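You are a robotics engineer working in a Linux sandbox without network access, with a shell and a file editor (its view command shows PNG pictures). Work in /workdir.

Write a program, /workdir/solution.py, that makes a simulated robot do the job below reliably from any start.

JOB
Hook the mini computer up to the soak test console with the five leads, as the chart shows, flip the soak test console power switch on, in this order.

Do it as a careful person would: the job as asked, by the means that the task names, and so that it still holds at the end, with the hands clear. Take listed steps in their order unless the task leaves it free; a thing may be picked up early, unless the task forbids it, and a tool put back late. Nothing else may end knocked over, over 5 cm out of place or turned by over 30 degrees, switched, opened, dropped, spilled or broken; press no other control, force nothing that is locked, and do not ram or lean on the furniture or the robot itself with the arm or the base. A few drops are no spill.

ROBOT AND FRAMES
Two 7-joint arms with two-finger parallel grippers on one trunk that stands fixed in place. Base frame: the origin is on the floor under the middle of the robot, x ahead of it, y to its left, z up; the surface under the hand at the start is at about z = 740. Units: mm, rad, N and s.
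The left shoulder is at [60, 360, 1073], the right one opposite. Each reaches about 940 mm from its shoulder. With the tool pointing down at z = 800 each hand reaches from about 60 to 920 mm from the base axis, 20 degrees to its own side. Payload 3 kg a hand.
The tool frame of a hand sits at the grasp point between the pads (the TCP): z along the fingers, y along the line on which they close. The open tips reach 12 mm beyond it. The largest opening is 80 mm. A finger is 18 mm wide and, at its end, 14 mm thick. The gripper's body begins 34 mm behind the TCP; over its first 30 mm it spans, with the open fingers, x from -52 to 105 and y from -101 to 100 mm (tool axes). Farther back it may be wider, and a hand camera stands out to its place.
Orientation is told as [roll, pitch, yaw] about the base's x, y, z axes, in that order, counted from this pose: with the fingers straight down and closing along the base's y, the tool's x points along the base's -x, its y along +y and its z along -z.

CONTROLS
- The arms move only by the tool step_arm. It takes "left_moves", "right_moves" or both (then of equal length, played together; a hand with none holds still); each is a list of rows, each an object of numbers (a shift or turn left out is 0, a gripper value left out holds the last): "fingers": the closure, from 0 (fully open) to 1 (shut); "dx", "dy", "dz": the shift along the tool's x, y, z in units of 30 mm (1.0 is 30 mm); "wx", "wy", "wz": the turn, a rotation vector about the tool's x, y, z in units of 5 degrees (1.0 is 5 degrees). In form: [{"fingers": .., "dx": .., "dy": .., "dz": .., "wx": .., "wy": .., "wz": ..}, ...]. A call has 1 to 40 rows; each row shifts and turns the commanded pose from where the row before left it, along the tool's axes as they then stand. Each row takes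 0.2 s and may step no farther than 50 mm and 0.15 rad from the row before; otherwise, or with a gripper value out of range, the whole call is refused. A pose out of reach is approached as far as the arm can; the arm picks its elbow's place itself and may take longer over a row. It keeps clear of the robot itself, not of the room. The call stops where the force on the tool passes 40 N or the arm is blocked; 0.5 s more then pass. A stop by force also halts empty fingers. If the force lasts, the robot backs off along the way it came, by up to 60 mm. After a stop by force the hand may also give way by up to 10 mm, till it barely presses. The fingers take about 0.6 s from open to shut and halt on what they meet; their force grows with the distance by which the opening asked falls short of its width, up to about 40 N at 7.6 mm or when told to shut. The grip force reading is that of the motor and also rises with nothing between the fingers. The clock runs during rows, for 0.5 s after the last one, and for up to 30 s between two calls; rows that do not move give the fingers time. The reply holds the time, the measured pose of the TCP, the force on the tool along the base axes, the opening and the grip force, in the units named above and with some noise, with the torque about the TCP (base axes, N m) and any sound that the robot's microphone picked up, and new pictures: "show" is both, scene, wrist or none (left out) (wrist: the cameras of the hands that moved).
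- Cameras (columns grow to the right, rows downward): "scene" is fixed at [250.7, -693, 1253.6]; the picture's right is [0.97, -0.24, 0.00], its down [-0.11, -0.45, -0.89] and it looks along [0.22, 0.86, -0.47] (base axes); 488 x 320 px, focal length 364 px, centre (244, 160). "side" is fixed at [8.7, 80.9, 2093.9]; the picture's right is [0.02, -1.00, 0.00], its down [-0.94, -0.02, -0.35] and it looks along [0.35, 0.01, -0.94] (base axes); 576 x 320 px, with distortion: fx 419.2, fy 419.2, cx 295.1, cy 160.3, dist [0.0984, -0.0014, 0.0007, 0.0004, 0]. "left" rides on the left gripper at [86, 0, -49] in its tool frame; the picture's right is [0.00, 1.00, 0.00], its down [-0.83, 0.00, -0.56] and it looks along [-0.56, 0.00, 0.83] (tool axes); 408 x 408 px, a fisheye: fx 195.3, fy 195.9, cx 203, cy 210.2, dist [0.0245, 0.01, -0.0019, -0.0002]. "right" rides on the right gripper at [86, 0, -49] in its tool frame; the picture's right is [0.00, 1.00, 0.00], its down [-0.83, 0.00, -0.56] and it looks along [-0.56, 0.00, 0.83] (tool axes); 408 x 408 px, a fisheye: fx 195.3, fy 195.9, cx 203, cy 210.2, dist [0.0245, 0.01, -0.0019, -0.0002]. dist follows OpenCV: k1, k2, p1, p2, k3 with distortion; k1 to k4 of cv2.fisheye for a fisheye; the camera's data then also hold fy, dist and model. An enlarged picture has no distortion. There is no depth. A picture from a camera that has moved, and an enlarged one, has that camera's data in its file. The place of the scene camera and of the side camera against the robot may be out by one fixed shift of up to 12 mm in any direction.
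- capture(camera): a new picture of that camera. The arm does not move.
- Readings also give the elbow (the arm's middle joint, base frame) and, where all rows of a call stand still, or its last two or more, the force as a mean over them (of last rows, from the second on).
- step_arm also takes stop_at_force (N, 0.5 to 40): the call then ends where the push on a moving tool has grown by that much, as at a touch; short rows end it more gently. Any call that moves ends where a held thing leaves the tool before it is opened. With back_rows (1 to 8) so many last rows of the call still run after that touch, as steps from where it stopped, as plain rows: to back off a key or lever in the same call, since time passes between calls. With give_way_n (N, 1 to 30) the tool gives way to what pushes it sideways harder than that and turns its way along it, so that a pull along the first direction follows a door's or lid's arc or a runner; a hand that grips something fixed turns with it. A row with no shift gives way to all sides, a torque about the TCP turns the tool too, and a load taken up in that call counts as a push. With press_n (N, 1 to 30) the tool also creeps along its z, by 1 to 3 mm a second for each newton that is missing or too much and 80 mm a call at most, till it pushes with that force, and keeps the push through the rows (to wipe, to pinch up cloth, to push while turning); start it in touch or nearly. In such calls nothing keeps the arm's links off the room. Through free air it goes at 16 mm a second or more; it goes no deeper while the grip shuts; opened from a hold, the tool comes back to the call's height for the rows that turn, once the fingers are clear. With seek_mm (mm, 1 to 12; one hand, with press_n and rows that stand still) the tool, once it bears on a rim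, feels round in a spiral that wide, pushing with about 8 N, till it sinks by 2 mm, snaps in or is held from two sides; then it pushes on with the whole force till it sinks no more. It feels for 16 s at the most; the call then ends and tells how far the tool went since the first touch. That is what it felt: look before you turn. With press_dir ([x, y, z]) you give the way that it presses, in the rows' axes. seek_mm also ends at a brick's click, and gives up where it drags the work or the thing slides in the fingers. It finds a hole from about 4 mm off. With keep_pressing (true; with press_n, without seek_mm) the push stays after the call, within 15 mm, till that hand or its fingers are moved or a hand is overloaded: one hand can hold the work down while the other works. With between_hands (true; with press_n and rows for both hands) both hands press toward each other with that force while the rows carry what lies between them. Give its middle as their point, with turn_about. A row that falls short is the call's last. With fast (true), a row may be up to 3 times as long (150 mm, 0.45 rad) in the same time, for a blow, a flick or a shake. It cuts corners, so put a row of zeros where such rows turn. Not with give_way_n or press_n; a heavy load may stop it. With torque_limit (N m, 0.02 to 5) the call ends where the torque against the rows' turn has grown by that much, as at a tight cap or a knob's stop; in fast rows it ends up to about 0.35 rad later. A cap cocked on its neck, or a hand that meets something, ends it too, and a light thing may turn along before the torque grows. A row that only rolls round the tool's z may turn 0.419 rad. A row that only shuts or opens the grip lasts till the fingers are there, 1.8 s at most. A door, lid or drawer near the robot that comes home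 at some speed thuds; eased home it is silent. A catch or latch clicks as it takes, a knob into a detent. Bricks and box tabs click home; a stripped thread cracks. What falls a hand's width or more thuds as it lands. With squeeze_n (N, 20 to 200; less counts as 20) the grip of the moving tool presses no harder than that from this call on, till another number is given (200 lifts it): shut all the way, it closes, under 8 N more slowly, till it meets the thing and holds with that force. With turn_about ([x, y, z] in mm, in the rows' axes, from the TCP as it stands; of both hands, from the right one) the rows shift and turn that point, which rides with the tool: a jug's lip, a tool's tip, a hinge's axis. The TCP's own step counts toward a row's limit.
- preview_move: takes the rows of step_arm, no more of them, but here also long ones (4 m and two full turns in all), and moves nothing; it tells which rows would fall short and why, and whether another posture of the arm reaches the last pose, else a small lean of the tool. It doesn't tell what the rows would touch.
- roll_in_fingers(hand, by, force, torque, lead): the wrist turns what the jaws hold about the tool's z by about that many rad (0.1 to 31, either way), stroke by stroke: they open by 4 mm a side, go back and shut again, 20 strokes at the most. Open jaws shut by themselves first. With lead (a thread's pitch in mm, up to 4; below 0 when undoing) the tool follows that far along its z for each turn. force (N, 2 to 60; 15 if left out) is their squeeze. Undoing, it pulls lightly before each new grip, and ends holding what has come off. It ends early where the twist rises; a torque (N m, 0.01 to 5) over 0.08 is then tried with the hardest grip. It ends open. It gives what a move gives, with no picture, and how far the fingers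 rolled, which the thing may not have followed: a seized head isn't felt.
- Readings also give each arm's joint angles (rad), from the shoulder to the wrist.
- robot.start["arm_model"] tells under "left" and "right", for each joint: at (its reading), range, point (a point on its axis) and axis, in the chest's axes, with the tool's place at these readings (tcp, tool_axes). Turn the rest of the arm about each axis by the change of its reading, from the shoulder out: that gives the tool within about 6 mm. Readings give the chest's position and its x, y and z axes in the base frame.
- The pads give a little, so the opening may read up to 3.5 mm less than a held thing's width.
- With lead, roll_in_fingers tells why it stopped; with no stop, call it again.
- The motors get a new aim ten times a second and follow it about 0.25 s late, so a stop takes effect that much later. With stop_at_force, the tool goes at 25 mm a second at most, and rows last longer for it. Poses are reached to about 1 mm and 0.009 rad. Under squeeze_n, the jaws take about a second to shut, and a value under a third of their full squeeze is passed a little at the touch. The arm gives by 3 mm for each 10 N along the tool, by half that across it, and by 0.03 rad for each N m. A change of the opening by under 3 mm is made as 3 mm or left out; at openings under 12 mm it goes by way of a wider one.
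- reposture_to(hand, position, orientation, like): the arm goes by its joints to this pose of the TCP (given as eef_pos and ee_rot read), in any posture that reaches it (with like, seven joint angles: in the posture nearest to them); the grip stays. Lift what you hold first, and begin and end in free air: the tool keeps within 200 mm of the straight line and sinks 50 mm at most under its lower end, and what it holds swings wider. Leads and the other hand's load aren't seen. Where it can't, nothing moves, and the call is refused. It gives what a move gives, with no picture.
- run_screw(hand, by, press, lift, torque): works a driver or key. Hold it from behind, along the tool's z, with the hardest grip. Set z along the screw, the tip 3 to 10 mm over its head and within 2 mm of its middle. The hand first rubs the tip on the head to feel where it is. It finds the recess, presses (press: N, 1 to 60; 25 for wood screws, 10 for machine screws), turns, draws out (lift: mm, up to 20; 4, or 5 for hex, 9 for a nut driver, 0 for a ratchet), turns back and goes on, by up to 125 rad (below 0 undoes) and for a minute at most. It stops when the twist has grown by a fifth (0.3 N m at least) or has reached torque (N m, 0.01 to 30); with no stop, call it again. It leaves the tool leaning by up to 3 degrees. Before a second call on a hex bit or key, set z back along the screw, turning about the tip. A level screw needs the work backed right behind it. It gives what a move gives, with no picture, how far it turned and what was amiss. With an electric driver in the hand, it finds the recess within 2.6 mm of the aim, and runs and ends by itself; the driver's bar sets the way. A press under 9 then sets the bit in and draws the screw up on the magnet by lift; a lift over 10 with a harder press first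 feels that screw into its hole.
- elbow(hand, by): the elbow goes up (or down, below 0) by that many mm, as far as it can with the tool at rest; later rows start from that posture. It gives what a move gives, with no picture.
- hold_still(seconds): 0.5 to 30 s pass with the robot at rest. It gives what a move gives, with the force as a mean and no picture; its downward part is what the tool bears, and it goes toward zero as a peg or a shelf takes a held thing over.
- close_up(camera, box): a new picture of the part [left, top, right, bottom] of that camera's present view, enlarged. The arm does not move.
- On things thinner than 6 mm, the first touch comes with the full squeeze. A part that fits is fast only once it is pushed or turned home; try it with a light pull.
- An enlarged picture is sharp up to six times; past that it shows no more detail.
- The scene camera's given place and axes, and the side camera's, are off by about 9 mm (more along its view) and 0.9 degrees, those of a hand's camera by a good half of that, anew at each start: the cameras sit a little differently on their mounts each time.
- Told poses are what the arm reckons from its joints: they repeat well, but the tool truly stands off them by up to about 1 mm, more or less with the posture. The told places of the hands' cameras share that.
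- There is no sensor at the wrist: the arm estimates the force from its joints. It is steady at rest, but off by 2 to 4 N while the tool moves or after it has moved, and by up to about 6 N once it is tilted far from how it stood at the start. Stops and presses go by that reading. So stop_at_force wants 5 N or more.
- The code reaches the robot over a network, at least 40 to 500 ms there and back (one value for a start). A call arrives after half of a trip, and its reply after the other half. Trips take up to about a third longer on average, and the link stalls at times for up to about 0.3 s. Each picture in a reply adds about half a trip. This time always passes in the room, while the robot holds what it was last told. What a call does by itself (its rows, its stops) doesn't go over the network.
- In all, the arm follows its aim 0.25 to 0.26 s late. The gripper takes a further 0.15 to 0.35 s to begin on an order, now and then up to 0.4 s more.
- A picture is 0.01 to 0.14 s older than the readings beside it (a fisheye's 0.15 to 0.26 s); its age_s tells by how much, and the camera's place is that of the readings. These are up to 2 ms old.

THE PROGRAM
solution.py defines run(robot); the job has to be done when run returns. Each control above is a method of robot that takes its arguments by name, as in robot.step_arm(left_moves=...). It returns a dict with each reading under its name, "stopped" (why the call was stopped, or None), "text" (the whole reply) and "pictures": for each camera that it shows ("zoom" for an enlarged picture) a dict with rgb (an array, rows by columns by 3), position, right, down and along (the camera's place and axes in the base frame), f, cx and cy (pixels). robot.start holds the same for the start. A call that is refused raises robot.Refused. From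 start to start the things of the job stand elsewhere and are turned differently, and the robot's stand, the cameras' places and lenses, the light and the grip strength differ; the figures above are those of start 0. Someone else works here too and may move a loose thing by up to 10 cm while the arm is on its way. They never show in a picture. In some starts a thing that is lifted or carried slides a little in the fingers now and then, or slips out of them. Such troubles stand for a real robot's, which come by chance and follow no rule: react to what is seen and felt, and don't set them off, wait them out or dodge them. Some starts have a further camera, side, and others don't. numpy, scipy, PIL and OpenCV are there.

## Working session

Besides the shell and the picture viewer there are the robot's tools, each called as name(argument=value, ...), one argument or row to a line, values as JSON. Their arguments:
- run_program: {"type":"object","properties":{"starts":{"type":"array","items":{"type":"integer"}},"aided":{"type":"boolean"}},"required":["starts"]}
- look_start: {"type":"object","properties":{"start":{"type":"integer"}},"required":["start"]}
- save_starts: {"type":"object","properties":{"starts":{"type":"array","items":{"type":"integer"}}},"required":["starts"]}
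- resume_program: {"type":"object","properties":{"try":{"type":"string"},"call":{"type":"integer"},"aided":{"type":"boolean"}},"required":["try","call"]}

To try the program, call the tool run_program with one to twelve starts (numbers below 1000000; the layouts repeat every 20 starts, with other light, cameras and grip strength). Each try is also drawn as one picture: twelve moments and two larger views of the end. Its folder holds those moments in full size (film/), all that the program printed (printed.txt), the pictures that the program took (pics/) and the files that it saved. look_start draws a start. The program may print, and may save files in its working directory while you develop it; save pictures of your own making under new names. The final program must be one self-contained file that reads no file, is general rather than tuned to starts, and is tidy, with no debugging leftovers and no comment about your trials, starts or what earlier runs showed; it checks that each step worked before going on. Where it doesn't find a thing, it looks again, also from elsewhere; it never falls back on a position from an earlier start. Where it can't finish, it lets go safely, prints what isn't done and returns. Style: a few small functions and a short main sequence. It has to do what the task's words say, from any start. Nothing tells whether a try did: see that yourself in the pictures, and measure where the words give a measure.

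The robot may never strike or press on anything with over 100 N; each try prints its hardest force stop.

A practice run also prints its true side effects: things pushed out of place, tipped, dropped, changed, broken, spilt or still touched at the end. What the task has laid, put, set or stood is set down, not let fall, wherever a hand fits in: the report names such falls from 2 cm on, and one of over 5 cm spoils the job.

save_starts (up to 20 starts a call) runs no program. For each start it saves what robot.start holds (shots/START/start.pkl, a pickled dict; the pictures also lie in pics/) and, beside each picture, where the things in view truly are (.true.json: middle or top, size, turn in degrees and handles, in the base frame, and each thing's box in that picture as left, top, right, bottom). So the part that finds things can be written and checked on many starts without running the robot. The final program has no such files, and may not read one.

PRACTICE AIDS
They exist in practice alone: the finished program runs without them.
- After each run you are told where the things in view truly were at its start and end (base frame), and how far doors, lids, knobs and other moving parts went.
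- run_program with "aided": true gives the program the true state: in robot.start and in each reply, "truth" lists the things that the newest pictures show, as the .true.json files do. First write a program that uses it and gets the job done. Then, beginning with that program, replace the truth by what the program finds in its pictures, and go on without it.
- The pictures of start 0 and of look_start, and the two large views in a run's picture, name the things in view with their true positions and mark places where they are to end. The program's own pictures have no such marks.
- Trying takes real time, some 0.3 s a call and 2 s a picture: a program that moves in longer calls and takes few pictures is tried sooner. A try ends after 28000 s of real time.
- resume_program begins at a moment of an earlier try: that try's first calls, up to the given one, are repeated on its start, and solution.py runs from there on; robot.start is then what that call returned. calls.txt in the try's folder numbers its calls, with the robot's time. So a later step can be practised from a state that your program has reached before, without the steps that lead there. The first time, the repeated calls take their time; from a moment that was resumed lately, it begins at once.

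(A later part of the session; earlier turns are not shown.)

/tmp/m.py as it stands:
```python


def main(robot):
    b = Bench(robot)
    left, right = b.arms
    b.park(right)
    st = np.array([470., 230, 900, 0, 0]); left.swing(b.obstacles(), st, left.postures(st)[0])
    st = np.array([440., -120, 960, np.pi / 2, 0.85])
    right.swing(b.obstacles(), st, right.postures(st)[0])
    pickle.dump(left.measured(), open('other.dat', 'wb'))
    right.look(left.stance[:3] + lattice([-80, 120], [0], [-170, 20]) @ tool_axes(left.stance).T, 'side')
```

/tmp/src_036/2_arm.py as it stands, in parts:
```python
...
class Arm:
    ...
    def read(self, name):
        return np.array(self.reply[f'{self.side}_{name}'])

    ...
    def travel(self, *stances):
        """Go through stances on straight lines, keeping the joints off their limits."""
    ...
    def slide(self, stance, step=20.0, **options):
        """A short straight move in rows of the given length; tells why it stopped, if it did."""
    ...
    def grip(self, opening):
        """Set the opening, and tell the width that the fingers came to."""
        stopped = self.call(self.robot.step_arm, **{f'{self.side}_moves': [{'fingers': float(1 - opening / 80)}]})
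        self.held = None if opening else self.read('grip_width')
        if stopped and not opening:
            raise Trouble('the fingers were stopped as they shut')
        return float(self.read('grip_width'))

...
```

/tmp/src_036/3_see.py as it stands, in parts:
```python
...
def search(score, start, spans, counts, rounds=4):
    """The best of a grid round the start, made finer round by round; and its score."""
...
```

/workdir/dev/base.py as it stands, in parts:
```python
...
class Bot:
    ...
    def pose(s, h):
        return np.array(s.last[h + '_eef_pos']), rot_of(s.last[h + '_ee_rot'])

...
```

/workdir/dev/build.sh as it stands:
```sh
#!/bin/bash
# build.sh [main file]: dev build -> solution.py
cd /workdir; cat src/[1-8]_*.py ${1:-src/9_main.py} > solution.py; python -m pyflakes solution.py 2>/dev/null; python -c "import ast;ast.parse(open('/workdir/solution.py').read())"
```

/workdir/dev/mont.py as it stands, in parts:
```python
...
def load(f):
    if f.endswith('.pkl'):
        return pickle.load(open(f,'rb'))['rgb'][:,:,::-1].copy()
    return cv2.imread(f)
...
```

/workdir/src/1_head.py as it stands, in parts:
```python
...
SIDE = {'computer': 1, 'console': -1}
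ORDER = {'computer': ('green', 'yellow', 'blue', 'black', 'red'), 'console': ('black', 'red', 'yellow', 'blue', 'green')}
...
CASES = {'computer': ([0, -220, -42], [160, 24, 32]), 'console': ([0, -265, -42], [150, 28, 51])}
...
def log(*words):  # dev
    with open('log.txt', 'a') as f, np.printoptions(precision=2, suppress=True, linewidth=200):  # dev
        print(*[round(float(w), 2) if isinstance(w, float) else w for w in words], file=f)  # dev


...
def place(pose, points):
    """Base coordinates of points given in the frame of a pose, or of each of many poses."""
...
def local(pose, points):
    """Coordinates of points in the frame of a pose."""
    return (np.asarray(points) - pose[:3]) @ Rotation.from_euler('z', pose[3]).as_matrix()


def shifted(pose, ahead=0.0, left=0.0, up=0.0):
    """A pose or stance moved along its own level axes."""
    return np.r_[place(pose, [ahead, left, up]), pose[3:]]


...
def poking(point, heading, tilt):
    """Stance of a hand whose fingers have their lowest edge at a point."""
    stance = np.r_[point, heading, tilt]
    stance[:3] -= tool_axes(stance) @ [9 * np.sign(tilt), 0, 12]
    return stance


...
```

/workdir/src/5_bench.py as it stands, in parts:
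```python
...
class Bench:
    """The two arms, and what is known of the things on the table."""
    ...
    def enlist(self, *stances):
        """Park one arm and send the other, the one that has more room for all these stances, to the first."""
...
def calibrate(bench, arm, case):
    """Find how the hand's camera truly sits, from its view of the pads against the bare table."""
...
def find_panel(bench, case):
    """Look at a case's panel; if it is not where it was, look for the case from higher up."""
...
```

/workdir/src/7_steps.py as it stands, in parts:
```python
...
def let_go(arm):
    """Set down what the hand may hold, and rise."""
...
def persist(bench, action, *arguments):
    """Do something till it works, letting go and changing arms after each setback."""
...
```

```bash
cd /workdir; grep -n -A16 "^def square" /tmp/src_031/7_steps.py; ls dev; for f in dev/main_sq.py dev/main_sq1.py dev/main_sq2.py dev/main_sq3.py; do echo == $f; sed -n 1,28p $f 2>/dev/null | cut -c1-200; done
```

```text
3:def square(bench, case):
4-    """Ease both ends of a case back against the rail behind it, so that it will not give way to the plugs."""
5-    pose, (low, high) = bench.cases[case], CASES[case]
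6-    outer, inner = (poking(place(pose, [-30, (low[1] + high[1]) / 2 + SIDE[case] * left, 2]), pose[3], 0.45) for left in (75, -75))
7-    arm = bench.enlist(shifted(outer, up=70), outer, shifted(outer, 50), inner, shifted(inner, 50))
8-    arm.grip(0)
9-    for stance in outer, inner:
10-        arm.travel(stance)
11-        arm.slide(shifted(stance, 50), step=1.3, stop_at_force=26)
12-        log('  SQUARE', case, local(stance, arm.stance[:3]), arm.read('contact_force'))  # dev
13-        arm.slide(stance)
14-    let_go(arm)
15-    find_panel(bench, case)
16-
17-
18-def look_closely(bench, colour):
19-    """Pose of a loose plug, from a close view by the hand above it."""
b_one.py
b_shove.py
ba.py
ba_left.pkl
ba_right.pkl
base.py
base2.py
build.sh
ed.py
kin.py
lg.sh
m_cal.py
m_common.py
m_probe.py
m_x.py
main_sq.py
main_sq2.py
main_sq3.py
main_sq4.py
main_sq5.py
main_sw.py
mont.py
resume.py
sm.py
sq.sh
stats.py
t_ajar.py
t_arm.py
t_cal.py
t_cal2.py
t_ch.py
t_col.py
t_cs.py
t_dim.py
t_ends.py
t_ev.py
t_f.py
t_fam.py
t_gap.py
t_held.py
t_lay.py
t_map.py
t_padgeo.py
t_pan.py
t_plug.py
t_probe.py
t_push.py
t_re.py
t_rk.py
t_show.py
t_spot.py
t_spot2.py
util.py
== dev/main_sq.py
def nudge(bench, case, left, kind, **options):
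    pose, (low, high) = bench.cases[case], CASES[case]
    u = (low[1] + high[1]) / 2 + left
    if kind == 'C':
        stance = poking(place(pose, [-26, u, high[2] - 15]), pose[3] + SIDE[case] * np.pi / 2, 0)
    elif kind == 'D':
        stance = poking(place(pose, [-30, u, high[2] - 30]), pose[3], 0.06)
    else:
        stance = poking(place(pose, [-30, u, 2]), pose[3], 0.45)
    way = np.r_[np.cos(pose[3]), np.sin(pose[3]), 0, 0, 0]
    arm = bench.arm
    if getattr(bench, 'kind', None) != (kind, case):
        let_go(arm)
        ends = [stance + [*(s * way[[1, 0]] * [-1, 1]), 0, 0, 0] for s in (-left - 100, -left + 100)]
        arm = bench.enlist(shifted(stance, up=70), stance, *ends)
        arm.grip(0 if kind in 'AC' else 24)
    bench.kind = kind, case
    arm.travel(stance)
    stop = arm.slide(stance + 48 * way, **options)
    log('NUDGE', kind, case, left, (arm.stance - stance) @ way, local(pose, arm.read('eef_pos'))[1] - u, arm.read('grip_width'), ([w for w in (stop or '').split('limit at ')[1:]] or [''])[0][:5])
    arm.stance = arm.measured() if 'give_way_n' in options else arm.stance
    arm.slide(stance)


def run(robot):
    bench = Bench(robot)
    try:
        for arm, case in zip(bench.arms, ORDER):
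== dev/main_sq1.py
== dev/main_sq2.py
def rub(bench, case, left, rng):
    pose = bench.cases[case]
    arm = None
    for round_ in range(3):
        for height, yaw in product((-4, 3, 10, 17, 24), (0, 0.06)):
            stance = poking(place(pose, [-24, left, height - 7.8]), pose[3] + yaw, 0.45)
            if arm is None:
                arm = bench.enlist(shifted(stance, up=70), stance, shifted(stance, 40))
                arm.grip(24)
            arm.travel(stance)
            first = arm.slide(shifted(stance, 20), step=1.3, stop_at_force=18) or ''
            depth = local(stance, arm.stance[:3])[0]
            second = ''
            if 'limit at' not in first:
                axes = tool_axes(stance)
                offsets = np.c_[rng.uniform(-1, 3, 36), rng.uniform(-1, 1, 36), rng.uniform(-0.7, 0.7, 36)]
                offsets = np.vstack([np.zeros(3), offsets, np.zeros(3)])
                rows = [dict(zip(('dx', 'dy', 'dz'), (d @ axes / 30).tolist()), wz=0.1 * (-1) ** i) for i, d in enumerate(np.diff(offsets, axis=0))]
                second = arm.call(arm.robot.step_arm, **{f'{arm.side}_moves': rows}) or ''
            log('RUB', case, left, height, yaw, round(depth, 1), arm.read('contact_force')[0], [t.split('limit at ')[1][:4] if 'limit at' in t else '-' for t in (first, second)], arm.read('grip_width'
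            arm.stance = arm.measured()
            arm.slide(shifted(arm.stance, -10))
    let_go(arm)


def run(robot):
    bench = Bench(robot)
    rng = np.random.default_rng(1)
== dev/main_sq3.py
def square(bench, case):
    pose, (low, high) = bench.cases[case], CASES[case]
    outer, inner = (poking(place(pose, [-22, left, 6]), pose[3], 0.65) for left in (high[1] - 35, low[1] + 35)[::SIDE[case]])
    arm = bench.enlist(shifted(outer, up=70), outer, shifted(outer, 50), inner, shifted(inner, 50))
    arm.grip(24)
    for stance in outer, inner, outer:
        arm.travel(stance)
        arm.slide(shifted(stance, 50), step=1.3, stop_at_force=30)
        log('  SQUARE', case, local(stance, arm.stance[:3]), arm.read('contact_force'))  # dev
        arm.slide(stance)
    let_go(arm)
    find_panel(bench, case)


def run(robot):
    bench = Bench(robot)
    try:
        for arm, case in zip(bench.arms, ORDER):
            calibrate(bench, arm, case)
        for action, case in product((find_panel, square, square), reversed(ORDER)):
            persist(bench, action, case)
    except Exception:
        import traceback
        log('TROUBLE CRASH', traceback.format_exc())
        print('CRASH')
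```

```bash
cd /workdir; grep -h NUDGE runs/032*/log.txt | cut -c1-90 | head -70; sed -n 28,60p dev/main_sq.py | cut -c1-200
```

```text
NUDGE C computer 90 13.75 -0.24 0.0 
NUDGE C computer -90 21.19 -1.09 0.0 
NUDGE C computer 90 15.4 1.0 0.0 
NUDGE C computer -90 20.33 -2.54 0.0 
NUDGE C console -90 15.36 -0.83 0.0 
NUDGE C console 90 12.76 -0.02 0.0 
NUDGE C console -90 14.85 -0.18 0.0 
NUDGE C console 90 12.39 0.04 0.0 
NUDGE C console -95.0 16.41 -0.96 0.0 
NUDGE C console -67.86 17.64 -0.6 0.0 
NUDGE C console -40.71 18.59 -0.57 0.0 
NUDGE C console -13.57 17.68 0.48 0.0 
NUDGE C console 13.57 16.68 -0.58 0.0 
NUDGE C console 40.71 18.18 0.39 0.0 
NUDGE C console 67.86 18.35 -0.01 0.0 40 N 
NUDGE C console 95.0 19.19 0.12 0.0 
NUDGE B console -95.0 33.92 -4.44 23.9 
NUDGE B console -67.86 32.18 -0.63 24.1 
NUDGE B console -40.71 30.89 -0.01 24.1 
NUDGE B console -13.57 29.34 -0.19 23.9 
NUDGE B console 13.57 28.29 -0.26 23.9 
NUDGE B console 40.71 27.33 -0.11 24.1 
NUDGE B console 67.86 25.9 -0.59 23.9 
NUDGE B console 95.0 24.23 -0.39 23.9 
NUDGE D console -95.0 32.33 -0.15 24.1 
NUDGE D console -67.86 31.29 -0.41 24.1 
NUDGE D console -40.71 29.54 -0.41 24.1 
NUDGE D console -13.57 28.15 0.22 24.1 
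NUDGE D console 13.57 27.01 -0.05 24.1 
NUDGE D console 40.71 25.57 -0.33 24.1 
NUDGE D console 67.86 24.03 -0.82 23.9 
NUDGE D console 95.0 22.51 0.5 24.1 
NUDGE A console -95.0 34.6 -0.0 0.0 
NUDGE A console -67.86 33.13 0.31 0.0 
NUDGE A console -40.71 31.61 -0.27 0.0 
NUDGE A console -13.57 30.27 -0.75 0.0 
NUDGE A console 13.57 28.88 -0.03 0.0 
NUDGE A console 40.71 27.51 0.3 0.0 
NUDGE A console 67.86 26.2 -0.58 0.0 
NUDGE A console 95.0 24.9 0.25 0.0 
NUDGE C computer 90 18.79 0.39 0.0 
NUDGE C computer -90 20.12 -0.3 0.0 
NUDGE C computer 90 18.38 0.36 0.0 
NUDGE C computer -90 17.52 -0.45 0.0 
NUDGE C console -90 16.7 0.48 0.0 
NUDGE C console 90 16.63 0.01 0.0 
NUDGE C console -90 14.87 0.05 0.0 
NUDGE C console 90 16.41 -0.52 0.0 
NUDGE C console -95.0 25.51 -3.94 0.0 
NUDGE C console -67.86 26.38 -0.47 0.0 
NUDGE C console -40.71 26.58 -0.11 0.0 
NUDGE C console -13.57 26.28 0.24 0.0 
NUDGE C console 13.57 24.88 -0.21 0.0 
NUDGE C console 40.71 23.78 -0.07 0.0 
NUDGE C console 67.86 23.99 -0.01 0.0 
NUDGE C console 95.0 27.59 0.19 0.0 
NUDGE B console -95.0 37.19 -0.73 24.0 
NUDGE B console -67.86 37.69 -0.46 24.0 
NUDGE B console -40.71 36.89 -0.31 24.0 
NUDGE B console -13.57 35.8 -0.56 24.0 
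NUDGE B console 13.57 37.1 -0.39 24.1 
NUDGE B console 40.71 37.4 0.27 24.0 
NUDGE B console 67.86 39.3 -0.25 24.0 
NUDGE B console 95.0 41.21 -0.17 24.0 
NUDGE D console -95.0 48.0 -1.12 24.0 
NUDGE D console -67.86 48.0 -0.96 24.0 
NUDGE D console -40.71 48.0 -1.0 24.0 
NUDGE D console -13.57 48.0 -1.05 24.0 
NUDGE D console 13.57 48.0 -0.49 24.0 
NUDGE D console 40.71 48.0 -1.04 24.0 
        for arm, case in zip(bench.arms, ORDER):
            calibrate(bench, arm, case)
        for case in ORDER:
            find_panel(bench, case)
        for case in ORDER:
            for options in {}, {'give_way_n': 3}:
                for left in 90, -90:
                    nudge(bench, case, SIDE[case] * left, 'C', step=1.25, stop_at_force=20, **options)
                let_go(bench.arm)
                bench.kind = None
                find_panel(bench, case)
        for kind in 'CBDA':
            for left in np.linspace(-95, 95, 8):
                nudge(bench, 'console', left, kind, step=1.3, stop_at_force=26)
    except Exception:
        import traceback
        log('TROUBLE CRASH', traceback.format_exc())
        print('CRASH')
```

```bash
cd /workdir
python - <<'E'
import json,glob
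t=json.load(open(glob.glob('shots/107/pics/*scene*.true.json')[0]))
for x in (t if isinstance(t,list) else t.get('things',t)):
    if 'plug' in x['name'] or 'lead' in x['name']: continue
    print({k:v for k,v in x.items() if k not in('box',)})
E
grep -B1 -A0 STEPPED runs/039_start107/log.txt | grep step | sed -n 1,14p | cut -c1-170
```

```text
{'name': 'soak test console power switch', 'centre': [504.0, -59.0, 839.0], 'handles': [[503.0, -59.0, 844.0]], 'moves': 'turns', 'axis': [0.03, 1.0, 0.0], 'pivot': [505.0, -59.0, 836.0], 'now': -0.0, 'shut_open': [0.0, 26.0]}
    l step 37.3 [453.5 -81.4 798.6] [ 0.   -0.45 -0.04] F [-2.9 -1.7  1.8] w 24.2 q [ 1.88  0.92 -0.86  2.14  1.    0.26  0.3 ]  
    l step 38.2 [455.4 -81.5 798.5] [ 0.   -0.45 -0.04] F [-4.6 -1.4  1.1] w 24.2 q [ 1.88  0.92 -0.86  2.14  1.    0.26  0.3 ]  
    l step 39.2 [455.5 -81.5 798.5] [ 0.   -0.45 -0.04] F [-9.9 -1.   1.6] w 24.2 q [ 1.88  0.92 -0.87  2.13  1.    0.27  0.31]  
    l step 40.2 [455.4 -82.3 798.1] [ 0.   -0.45 -0.04] F [-15.   -0.2   1.6] w 24.2 q [ 1.88  0.93 -0.87  2.13  1.    0.28  0.31]  
    l step 41.2 [456.7 -82.7 798. ] [ 0.   -0.45 -0.04] F [-15.1  -0.5   1.7] w 24.2 q [ 1.87  0.93 -0.86  2.13  1.    0.28  0.31]  
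    l step 42.1 [457.  -83.7 798.8] [ 0.   -0.44 -0.03] F [-20.1  -0.2   1.2] w 24.2 q [ 1.87  0.93 -0.87  2.12  0.99  0.28  0.31]  
    l step 43.1 [459.5 -83.  798.5] [ 0.   -0.44 -0.03] F [-16.9  -2.    0.7] w 24.2 q [ 1.86  0.93 -0.86  2.12  0.99  0.28  0.31]  
    l step 44.1 [462.4 -83.9 798.6] [ 0.   -0.44 -0.03] F [-14.6  -2.6   0.1] w 24.2 q [ 1.86  0.93 -0.86  2.11  0.99  0.28  0.31]  
    l step 45.1 [463.9 -83.9 798.1] [ 0.   -0.44 -0.03] F [-15.6  -2.4   0.6] w 24.2 q [ 1.85  0.93 -0.86  2.11  0.99  0.28  0.31]  
    l step 46.0 [465.3 -84.  798.9] [ 0.   -0.44 -0.03] F [-15.7  -1.9   0.8] w 24.0 q [ 1.85  0.93 -0.86  2.11  0.99  0.28  0.31]  
    l step 47.0 [467.2 -85.3 800.9] [-0.   -0.45 -0.03] F [-16.5  -5.1   4.2] w 23.5 q [ 1.85  0.93 -0.87  2.1   0.98  0.29  0.31]  
    l step 48.0 [467.3 -85.5 800.9] [ 0.   -0.45 -0.03] F [-21.4  -3.5   7.7] w 23.7 q [ 1.85  0.94 -0.87  2.1   0.98  0.29  0.32]  
    l step 49.0 [467.8 -85.8 800.2] [ 0.   -0.44 -0.03] F [-1.9 -1.1  0.9] w 24.2 q [ 1.85  0.94 -0.87  2.1   0.97  0.3   0.33] stopped in row 2 (left hand): the force on
    l step 55.9 [462.  141.5 799. ] [-0.   -0.45 -0.04] F [-4.1 -0.7  1.8] w 24.2 q [ 0.8   0.44 -0.04  2.63  0.81 -0.38 -0.09]  
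```

```bash
cd /workdir; cat > dev/main_sq6.py <<'E'

def state(arm, case):
    reply = arm.robot.close_up(camera=arm.side, box=[150, 150, 250, 250]) if False else arm.robot.capture(camera='scene')
    return [(t['name'][:12], t.get('centre') or t.get('top'), t.get('yaw'), {k: v for k, v in t.items() if k in ('tilt', 'up', 'tipped', 'pivot')}) for t in reply.get('truth') or [] if ('console' in t['name'] or 'computer' in t['name']) and 'plug' not in t['name']]


def watch(bench, case):
    pose, (low, high) = bench.cases[case], CASES[case]
    outer, inner = (poking(place(pose, [-26, left, 2]), pose[3], 0.45) for left in (high[1] - 35, low[1] + 35)[::SIDE[case]])
    arm = bench.enlist(shifted(outer, up=70), outer, shifted(outer, 50), inner, shifted(inner, 50))
    arm.grip(24)
    for stance in outer, inner:
        arm.travel(stance)
        arm.slide(shifted(stance, 8))
        for k in range(25):
            s = arm.slide(shifted(arm.stance, 2), step=1.0)
            log('  STEPPED', case, local(stance, arm.read('eef_pos')), arm.read('contact_force'), arm.read('torque'), arm.read('grip_width'), bool(s), state(arm, case))
            if s or arm.read('contact_force')[0] < -35: break
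        arm.slide(stance)
    let_go(arm)


def strokes(bench, case):
    pose, (low, high) = bench.cases[case], CASES[case]
    outer, inner = (poking(place(pose, [-26, left, 2]), pose[3], 0.45) for left in (high[1] - 35, low[1] + 35)[::SIDE[case]])
    arm = bench.enlist(shifted(outer, up=70), outer, shifted(outer, 50), inner, shifted(inner, 50))
    arm.grip(24)
    for stance in outer, inner, outer:
        arm.travel(stance)
        arm.slide(shifted(stance, 8))
        last = -9
        for k in range(14):
            s = arm.slide(shifted(arm.stance, 12), step=1.0, stop_at_force=24)
            now = local(stance, arm.read('eef_pos'))[0]
            log('  STROKE', case, local(stance, arm.read('eef_pos')), arm.read('contact_force'), arm.read('grip_width'), (s or '')[:100])
            arm.slide(shifted(stance, now - 2), step=5)
            if now - last < 1 or now > 50: break
            last = now
        arm.slide(stance)
    let_go(arm)
    find_panel(bench, case)


def run(robot):
    bench = Bench(robot)
    try:
        for arm, case in zip(bench.arms, ORDER):
            calibrate(bench, arm, case)
        for action, case in product((find_panel, VARIANT), reversed(ORDER)):
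            persist(bench, action, case)
    except Exception:
        import traceback
        log('TROUBLE CRASH', traceback.format_exc())
        print('CRASH')
E
(cat dev/main_sq6.py; echo "VARIANT = watch") > /tmp/m.py; bash dev/build.sh /tmp/m.py
```

```text
(no output)
```

run_program(
  starts=[107],
  aided=true,
)

```text
start 107: the program ran to its end; ended at 122 s after 138 calls; force stops 3, the hardest at 94 N; side effects: none; picture: runs/040_start107/film.png
truly, at the start (base frame, mm): red power lead middle [381.0, 174.0, 743.0]; red power plug middle [395.0, 410.0, 746.0], turned -8.0 degrees; red power plug middle [368.0, -62.0, 746.0], turned 178.0 degrees; black video lead middle [430.0, 169.0, 743.0]; black video plug middle [440.0, 405.0, 745.0], turned -3.0 degrees; black video plug middle [416.0, -66.0, 745.0], turned 177.0 degrees; blue usb lead middle [270.0, 135.0, 742.0]; blue usb plug middle [282.0, 372.0, 745.0], turned -3.0 degrees; blue usb plug middle [258.0, -103.0, 745.0], turned 177.0 degrees; yellow network lead middle [449.0, 75.0, 743.0]; yellow network plug middle [457.0, 307.0, 746.0], turned -14.0 degrees; yellow network plug middle [483.0, -158.0, 747.0], turned -172.0 degrees; green sound lead middle [393.0, 267.0, 743.0]; green sound plug middle [425.0, 501.0, 745.0], turned -4.0 degrees; green sound plug middle [387.0, 35.0, 746.0], turned -166.0 degrees; soak test console power switch middle [504.0, -59.0, 839.0], turned to -0.0 degrees (shut 0.0, open 26.0)
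truly, at the end (base frame, mm): red power lead middle [381.0, 174.0, 743.0]; red power plug middle [395.0, 410.0, 746.0], turned -8.0 degrees; red power plug middle [368.0, -62.0, 746.0], turned 178.0 degrees; black video lead middle [430.0, 169.0, 743.0]; black video plug middle [440.0, 405.0, 745.0], turned -3.0 degrees; black video plug middle [416.0, -66.0, 745.0], turned 177.0 degrees; blue usb lead middle [270.0, 135.0, 742.0]; blue usb plug middle [282.0, 372.0, 745.0], turned -3.0 degrees; blue usb plug middle [258.0, -103.0, 745.0], turned 177.0 degrees; yellow network lead middle [449.0, 74.0, 743.0]; yellow network plug middle [457.0, 307.0, 746.0], turned -14.0 degrees; yellow network plug middle [483.0, -159.0, 746.0], turned -172.0 degrees; green sound lead middle [393.0, 267.0, 743.0]; green sound plug middle [425.0, 501.0, 745.0], turned -4.0 degrees; green sound plug middle [387.0, 35.0, 746.0], turned -166.0 degrees; soak test console power switch middle [520.0, -62.0, 839.0], turned to -0.0 degrees (shut 0.0, open 26.0)
truly, parts that move: soak test console power switch turns from 0 (shut) to 26 (open) degrees: -0 at the start, -0 to -0 on the way, -0 at the end
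```

```bash
cd /workdir; grep -E "STEPPED|CRASH" runs/040_start107/log.txt | cut -c1-230 | head -44
```

```text
  STEPPED console [ 9.7   0.27 -0.02] [-3.6 -1.9  0.7] [ 0.01 -0.32  0.12] 24.2 False [('soak test co', [504.0, -59.0, 839.0], None, {'pivot': [505.0, -59.0, 836.0]})]
  STEPPED console [11.12 -0.48 -0.32] [-6.8 -0.9  0.9] [-0.06 -0.19  0.16] 24.2 False [('soak test co', [504.0, -59.0, 839.0], None, {'pivot': [505.0, -59.0, 836.0]})]
  STEPPED console [11.11 -0.18 -0.72] [-10.5  -0.6   0.5] [-0.12 -0.17  0.21] 24.2 False [('soak test co', [504.0, -59.0, 839.0], None, {'pivot': [505.0, -59.0, 836.0]})]
  STEPPED console [11.03 -0.79 -0.72] [-13.1  -0.9   0.5] [ 0.   -0.08  0.21] 24.2 False [('soak test co', [504.0, -59.0, 839.0], None, {'pivot': [505.0, -59.0, 836.0]})]
  STEPPED console [12.96 -1.52 -0.32] [-14.2  -2.5   1.3] [ 0.29 -0.03  0.22] 24.2 False [('soak test co', [506.0, -60.0, 839.0], None, {'pivot': [507.0, -60.0, 836.0]})]
  STEPPED console [14.37 -1.68 -0.52] [-15.2  -1.4   0.3] [ 0.05 -0.04  0.25] 24.2 False [('soak test co', [507.0, -60.0, 839.0], None, {'pivot': [508.0, -60.0, 836.0]})]
  STEPPED console [16.78 -2.1  -0.82] [-14.8  -1.    0.1] [-0.12  0.14  0.37] 24.2 False [('soak test co', [510.0, -61.0, 839.0], None, {'pivot': [511.0, -61.0, 836.0]})]
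  STEPPED console [18.98 -1.92 -0.82] [-15.4  -1.3   0.7] [-0.08  0.11  0.31] 24.2 False [('soak test co', [512.0, -62.0, 839.0], None, {'pivot': [513.0, -62.0, 836.0]})]
  STEPPED console [21.06 -1.45 -1.32] [-15.6  -1.4  -0.2] [-0.15  0.11  0.29] 24.2 False [('soak test co', [514.0, -62.0, 839.0], None, {'pivot': [515.0, -62.0, 836.0]})]
  STEPPED console [22.75 -1.09 -1.32] [-15.6  -0.5   1.3] [-0.29  0.21  0.39] 24.0 False [('soak test co', [516.0, -63.0, 839.0], None, {'pivot': [516.0, -63.0, 836.0]})]
  STEPPED console [25.52 -3.1   0.98] [-4.3  0.8  2.5] [ 0.   -0.05  0.02] 24.3 True [('soak test co', [519.0, -63.0, 839.0], None, {'pivot': [519.0, -63.0, 836.0]})]
  STEPPED console [10.01 -0.2   0.28] [-4.1 -1.6  0.9] [ 0.05 -0.21 -0.1 ] 24.2 False [('soak test co', [519.0, -63.0, 839.0], None, {'pivot': [519.0, -63.0, 836.0]})]
  STEPPED console [10.1   0.01  0.28] [-7.7 -0.4  0.9] [-0.03 -0.15 -0.04] 24.2 False [('soak test co', [519.0, -63.0, 839.0], None, {'pivot': [519.0, -63.0, 836.0]})]
  STEPPED console [10.2   0.01  0.28] [-13.7  -1.3   2.3] [-0.01 -0.14  0.11] 24.2 False [('soak test co', [519.0, -63.0, 839.0], None, {'pivot': [519.0, -63.0, 836.0]})]
  STEPPED console [11.69  0.36  0.98] [-16.4   0.1   6.2] [ 0.04 -0.25  0.21] 24.3 False [('soak test co', [519.0, -63.0, 839.0], None, {'pivot': [520.0, -63.0, 836.0]})]
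  STEPPED console [11.79  0.36  0.88] [-21.4  -0.6   8.1] [-0.02 -0.24  0.34] 24.2 False [('soak test co', [519.0, -63.0, 839.0], None, {'pivot': [520.0, -63.0, 836.0]})]
  STEPPED console [13.98  0.74  1.08] [-19.7   0.1   8.9] [-0.04 -0.19  0.35] 24.3 False [('soak test co', [519.0, -62.0, 839.0], None, {'pivot': [520.0, -62.0, 836.0]})]
  STEPPED console [15.28  0.68  1.68] [-23.2   0.5  11.1] [ 0.14 -0.16  0.47] 24.3 False [('soak test co', [519.0, -62.0, 839.0], None, {'pivot': [520.0, -62.0, 836.0]})]
  STEPPED console [16.86  1.44  1.28] [-4.2  0.2  2.6] [-0.1  -0.22 -0.11] 24.2 True [('soak test co', [520.0, -62.0, 839.0], None, {'pivot': [520.0, -62.0, 836.0]})]
  STEPPED computer [8.37 0.26 0.18] [-4.6 -2.2  0.3] [ 0.13 -0.01 -0.06] 24.2 False [('soak test co', [520.0, -62.0, 839.0], None, {'pivot': [520.0, -62.0, 836.0]})]
  STEPPED computer [ 9.45  0.89 -0.42] [-9.1 -1.9  0.7] [ 0.04  0.01 -0.15] 24.2 False [('soak test co', [520.0, -62.0, 839.0], None, {'pivot': [520.0, -62.0, 836.0]})]
  STEPPED computer [ 9.95  1.2  -0.82] [-10.1  -1.3   0.8] [-0.09  0.1  -0.12] 24.2 False [('soak test co', [520.0, -62.0, 839.0], None, {'pivot': [520.0, -62.0, 836.0]})]
  STEPPED computer [11.85  1.05 -0.22] [-11.2  -2.3   2.4] [-0.04 -0.08 -0.18] 24.2 False [('soak test co', [520.0, -62.0, 839.0], None, {'pivot': [520.0, -62.0, 836.0]})]
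  STEPPED computer [13.55  1.19 -0.42] [-12.7  -0.6   1.4] [-0.13 -0.08 -0.23] 24.2 False [('soak test co', [520.0, -62.0, 839.0], None, {'pivot': [520.0, -62.0, 836.0]})]
  STEPPED computer [14.95  1.23 -0.02] [-14.2  -0.7   1.6] [ 0.06 -0.1  -0.22] 24.0 False [('soak test co', [520.0, -62.0, 839.0], None, {'pivot': [520.0, -62.0, 836.0]})]
  STEPPED computer [17.14  1.58  0.88] [-17.7   0.6   5.7] [-0.28 -0.16 -0.3 ] 24.0 False [('soak test co', [520.0, -62.0, 839.0], None, {'pivot': [520.0, -62.0, 836.0]})]
  STEPPED computer [18.65  1.22  1.58] [-16.8   1.3   5.7] [-0.32 -0.19 -0.31] 23.8 False [('soak test co', [520.0, -62.0, 839.0], None, {'pivot': [520.0, -62.0, 836.0]})]
  STEPPED computer [20.14  1.56  1.38] [-18.1   0.9   7.1] [-0.52 -0.12 -0.36] 24.0 False [('soak test co', [520.0, -62.0, 839.0], None, {'pivot': [520.0, -62.0, 836.0]})]
  STEPPED computer [21.84  1.5   1.68] [-19.4   2.2   8.5] [-0.46 -0.17 -0.33] 23.8 False [('soak test co', [520.0, -62.0, 839.0], None, {'pivot': [520.0, -62.0, 836.0]})]
  STEPPED computer [24.14  1.56  1.88] [-18.9   1.1   9. ] [-0.3  -0.12 -0.2 ] 23.8 False [('soak test co', [520.0, -62.0, 839.0], None, {'pivot': [520.0, -62.0, 836.0]})]
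  STEPPED computer [26.54  1.52  2.48] [-18.2  -0.2   5.8] [-0.17 -0.3  -0.3 ] 24.0 False [('soak test co', [520.0, -62.0, 839.0], None, {'pivot': [520.0, -62.0, 836.0]})]
  STEPPED computer [26.55  1.42  2.48] [-22.9   1.   10.3] [-0.34 -0.34 -0.42] 23.8 False [('soak test co', [520.0, -62.0, 839.0], None, {'pivot': [520.0, -62.0, 836.0]})]
  STEPPED computer [26.74  1.62  2.48] [-28.8  -0.2  11.3] [-0.33 -0.3  -0.6 ] 24.2 False [('soak test co', [520.0, -62.0, 839.0], None, {'pivot': [520.0, -62.0, 836.0]})]
  STEPPED computer [26.74  1.72  2.48] [-32.1  -0.1  11.5] [-0.36 -0.28 -0.68] 24.2 False [('soak test co', [520.0, -62.0, 839.0], None, {'pivot': [520.0, -62.0, 836.0]})]
  STEPPED computer [27.03  1.93  2.58] [-37.1  -1.1  12.5] [-0.37 -0.19 -0.91] 24.3 False [('soak test co', [520.0, -62.0, 839.0], None, {'pivot': [520.0, -62.0, 836.0]})]
  STEPPED computer [9.98 0.04 0.18] [-2.9 -2.2  0.3] [ 0.31  0.   -0.01] 24.2 False [('soak test co', [520.0, -62.0, 839.0], None, {'pivot': [520.0, -62.0, 836.0]})]
  STEPPED computer [12.08  0.1   0.28] [-3.7 -1.1 -0.1] [ 0.03 -0.11 -0.05] 24.2 False [('soak test co', [520.0, -62.0, 839.0], None, {'pivot': [520.0, -62.0, 836.0]})]
  STEPPED computer [13.58  0.03 -0.02] [-2.8 -1.6 -0.2] [ 0.1  -0.06 -0.16] 24.2 False [('soak test co', [520.0, -62.0, 839.0], None, {'pivot': [520.0, -62.0, 836.0]})]
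  STEPPED computer [14.58  0.06  0.18] [-7.7  0.2 -0.2] [ 0.08 -0.04 -0.32] 24.0 False [('soak test co', [520.0, -62.0, 839.0], None, {'pivot': [520.0, -62.0, 836.0]})]
  STEPPED computer [15.39 -0.32  1.08] [-9.7 -0.7  3.2] [-0.02  0.06 -0.39] 24.2 False [('soak test co', [520.0, -62.0, 839.0], None, {'pivot': [520.0, -62.0, 836.0]})]
  STEPPED computer [17.1  -0.78  1.78] [-15.4  -2.    6.3] [-0.19  0.   -0.5 ] 24.3 False [('soak test co', [520.0, -62.0, 839.0], None, {'pivot': [520.0, -62.0, 836.0]})]
  STEPPED computer [18.8  -0.83  2.08] [-15.4  -1.4   6.3] [-0.21 -0.11 -0.51] 24.3 False [('soak test co', [520.0, -62.0, 839.0], None, {'pivot': [520.0, -62.0, 836.0]})]
  STEPPED computer [21.19 -0.37  2.38] [-15.   -2.9   6.7] [-0.23 -0.15 -0.4 ] 24.3 False [('soak test co', [520.0, -62.0, 839.0], None, {'pivot': [520.0, -62.0, 836.0]})]
  STEPPED computer [22.5  -0.84  2.58] [-17.5  -4.1  10.1] [-0.17 -0.18 -0.4 ] 24.3 False [('soak test co', [520.0, -62.0, 839.0], None, {'pivot': [520.0, -62.0, 836.0]})]
```

```bash
cd /workdir; cat > /tmp/sp.py <<'E'
import glob,re,sys
for d in sorted(glob.glob('runs/03[146]_*')):
    L=open(d+'/log.txt').read().splitlines()
    out=[]
    for i,l in enumerate(L):
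        if 'SQUARE' in l:
            m=re.search(r'SQUARE (\w+) \[\s*(\S+)',l)
            p=L[i-1]
            hard='passed' in p or ' pas' in p
            out.append(f"{m[1][:4]}:{float(m[2]):.0f}{'*' if hard else ''}")
        if l.startswith('PANEL') and out and not out[-1].startswith('['):
            m=re.search(r'PANEL \w+ \[(.*?)\] moved \[\s*(\S+)',l)
            out.append(f"[h{m[1].split()[3]} m{float(m[2]):.0f}]")
    print(d[5:],' '.join(out))
E
python /tmp/sp.py; cat dev/t_f.py | head -20;  python dev/t_f.py 50 031 034 036 039 040 | cut -c1-200
```

```text
031_start22 cons:23 cons:20 [h0.07 m5] comp:23 comp:23 [h0. m10]
031_start24 cons:29* cons:20* [h0. m5] comp:19 comp:29 [h-0.01 m8]
031_start25 cons:25 cons:17 [h-0. m2] comp:30 comp:38 [h-0. m21]
031_start27 cons:33* cons:25* [h0.05 m5] comp:33 comp:31 [h-0.04 m21]
031_start30 cons:36 cons:27 [h-0.01 m10] comp:20 comp:32* [h-0.03 m5]
031_start33 cons:25 cons:24 [h0.02 m9] comp:27* comp:23* [h0.05 m15]
031_start35 cons:15 cons:14* [h-0. m1] comp:24* comp:34 [h0.05 m17]
031_start37 cons:19 cons:32 [h0. m20] comp:23 comp:34* [h-0.02 m13]
031_start38 cons:21 cons:20* [h0.08 m3] comp:16 comp:16 [h-0. m1]
031_start39 cons:31 cons:24* [h0. m8] comp:14 comp:24 [h-0.01 m2]
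034_start101 cons:24 cons:17* cons:24 [h0.08 m4] comp:31 comp:15 comp:34* [h0.05 m25]
034_start102 cons:22 cons:17 cons:23 [h0.05 m6] comp:20 comp:21 comp:21 [h-0. m9]
034_start104 cons:31 cons:18* cons:31 [h0.02 m7] comp:17 comp:24 comp:19 [h0. m8]
034_start105 cons:22 cons:13 cons:22 [h0.01 m3] comp:21* comp:32 comp:32 [h0.01 m21]
034_start107 cons:25* cons:14 cons:30 [h0.03 m8] comp:26 comp:17* comp:27 [h-0.09 m21]
034_start110 cons:30 cons:21 cons:34 [h-0.01 m10] comp:16 comp:32 comp:18 [h-0. m7]
034_start112 cons:16 cons:15 cons:17 [h-0.01 m5] comp:29 comp:16 comp:29 [h-0. m21]
034_start113 cons:23 cons:16* cons:24 [h0.02 m6] comp:32 comp:21 comp:33 [h-0. m25]
034_start115 cons:13 cons:11 cons:13 [h-0.01 m1] comp:34 comp:31* comp:37 [h-0.03 m28]
034_start117 cons:13 cons:27 cons:14 [h0. m20] comp:13* comp:32 comp:23 [h-0. m16]
034_start118 cons:15 cons:31* cons:17 [h-0. m24] comp:9 comp:10 comp:9 [h-0. m1]
034_start119 cons:30* cons:16* cons:34 [h0.01 m5] comp:13 comp:23* comp:14 [h-0.03 m2]
036_start107 cons:34 cons:31 cons:38 [h-0.01 m24] comp:24 comp:33 comp:28 [h-0.01 m22] cons:9* cons:7 cons:9 [h-0.01 m-0] comp:7 comp:8 comp:6 [h-0.01 m0]
036_start118 cons:13 cons:28* cons:15 [h-0.01 m23] comp:6 comp:7 comp:6 [h-0. m1] cons:9 cons:7 cons:9 [h-0. m0] comp:6 comp:6 comp:6 [h-0.01 m0]
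036_start24 cons:23* cons:19 cons:31* [h-0.01 m12] comp:14 comp:23 comp:15 [h-0.01 m8] cons:10 cons:8 cons:10 [h-0.01 m0] comp:7 comp:9 comp:7 [h-0.01 m0]
036_start30 cons:28* cons:21* cons:34* [h-0.02 m12] comp:14 comp:25* comp:15 [h-0.03 m5] cons:16 cons:11 cons:16 [h-0.01 m3] comp:12 comp:19 comp:13 [h-0. m3]
import sys,glob,re
for d in sorted(sum([glob.glob(f'/workdir/runs/{a}*') for a in sys.argv[2:]],[])):
    step='';last='';pic=0
    for l in open(d+'/log.txt'):
        w=l.split()
        if not w: continue
        if w[0]=='STEP': step=' '.join(w[1:4])
        if w[0]=='pic': pic=w[1]
        if w[0] in 'lr':
            m=re.search(r'limit at (\d+\.?\d*)',l)
            if m and float(m.group(1))>float(sys.argv[1]): print(d.split('/')[-1],pic,step,'after',last,m.group(1),re.sub(' +',' ',l)[8:110])
        else: last=w[0]
031_start24 4  after way 104 38.9 [629. -57.2 798.2] [ 0. -0.44 -0.05] F [ 1.1 -2.1 -1.9] w 1.3 q [ 1.03 0.82 -0.4 1.82 -0.03 0.21 
031_start27 4  after way 84 40.9 [474.1 -51.6 800.4] [-0. -0.45 -0.02] F [-1.7 1. -3.6] w 0.0 q [ 1.32 0.6 -0.54 2.24 -0.5 0.09 1.
031_start30 5  after SQUARE 74 87.0 [480. 214. 798.2] [ 0.01 -0.45 -0.09] F [-1. 0.5 -0.5] w 0.7 q [ 1.43 0.6 -0.81 2.44 2.22 0.16 -1
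034_start107 4  after way 99 40.6 [469.4 -82.6 800.2] [ 0.01 -0.45 -0.02] F [-1.3 -1.2 0.6] w 24.2 q [ 1.86 0.95 -0.89 2.1 0.98 0.3
034_start115 115 rake green console after hover 68 1237.0 [548.4 -12.4 789.3] [-0. -0.42 -0.01] F [-1.4 1.5 -1.2] w 3.0 q [ 0.78 0.59 -0.21 2.13 -0.95 0.
034_start115 133 rake green console after hover 770 1410.9 [555.2 -30.6 778.5] [-0.02 0.76 3.13] F [ 1.1 2.2 -1. ] w 7.4 q [ 0.2 0.65 0.42 2.11 -2.08 0.63
034_start118 4  after SQUARE 78 47.5 [535. 79. 799.8] [-0. -0.44 0.04] F [-0.2 0. 0.2] w 24.0 q [ 1.13 0.57 -0.6 2.38 -0.46 -0.08 1.17
034_start119 4  after way 78 45.2 [ 579.8 -176.5 795.2] [ 0.01 -0.45 -0.06] F [ 0.2 1.5 -0.6] w 24.6 q [ 1.08 0.91 -0.3 1.57 -0.27 
034_start119 5  after SQUARE 58 100.3 [578.5 159.2 799.3] [ 0. -0.45 -0.07] F [-1.3 1.5 -0.6] w 23.7 q [ 0.8 0.56 -0.47 2.39 -0.46 -0.
036_start118 4  after SQUARE 59 54.5 [533.3 78.4 801. ] [ 0. -0.65 0.05] F [ 1.4 0.2 -1. ] w 24.0 q [ 1.49 0.79 -0.86 2.44 -0.15 -0.29
036_start24 4  after way 118 45.4 [625.8 -90.8 803.7] [ 0. -0.65 -0.04] F [ 1.4 -1.6 0.3] w 23.8 q [-1.54 -1.27 2.18 1.7 1.16 0.31 
036_start30 4  after way 81 45.6 [ 471.5 -142.4 804.7] [ 0. -0.65 -0.07] F [-0.4 0.1 -1.6] w 23.4 q [-1.16 -1.19 2.16 1.96 1.06 0.
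036_start30 5  after SQUARE 65 99.5 [477.7 203.8 803.3] [ 0. -0.65 -0.08] F [-1.5 0.3 -1.8] w 23.4 q [-1.21 -1.06 2.04 2.54 2.46 0.47
039_start119 4  after STEPPED 80 56.5 [ 579.4 -179.5 801.9] [ 0. -0.45 -0.05] F [-2.1 0.4 1.8] w 24.6 q [ 1.08 0.9 -0.3 1.57 -0.27 0.41
040_start107 4  after STEPPED 94 52.1 [469.8 -84.9 799.7] [ 0. -0.45 -0.03] F [-4.3 0.8 2.5] w 24.3 q [ 1.85 0.94 -0.87 2.1 0.98 0.29 0
```

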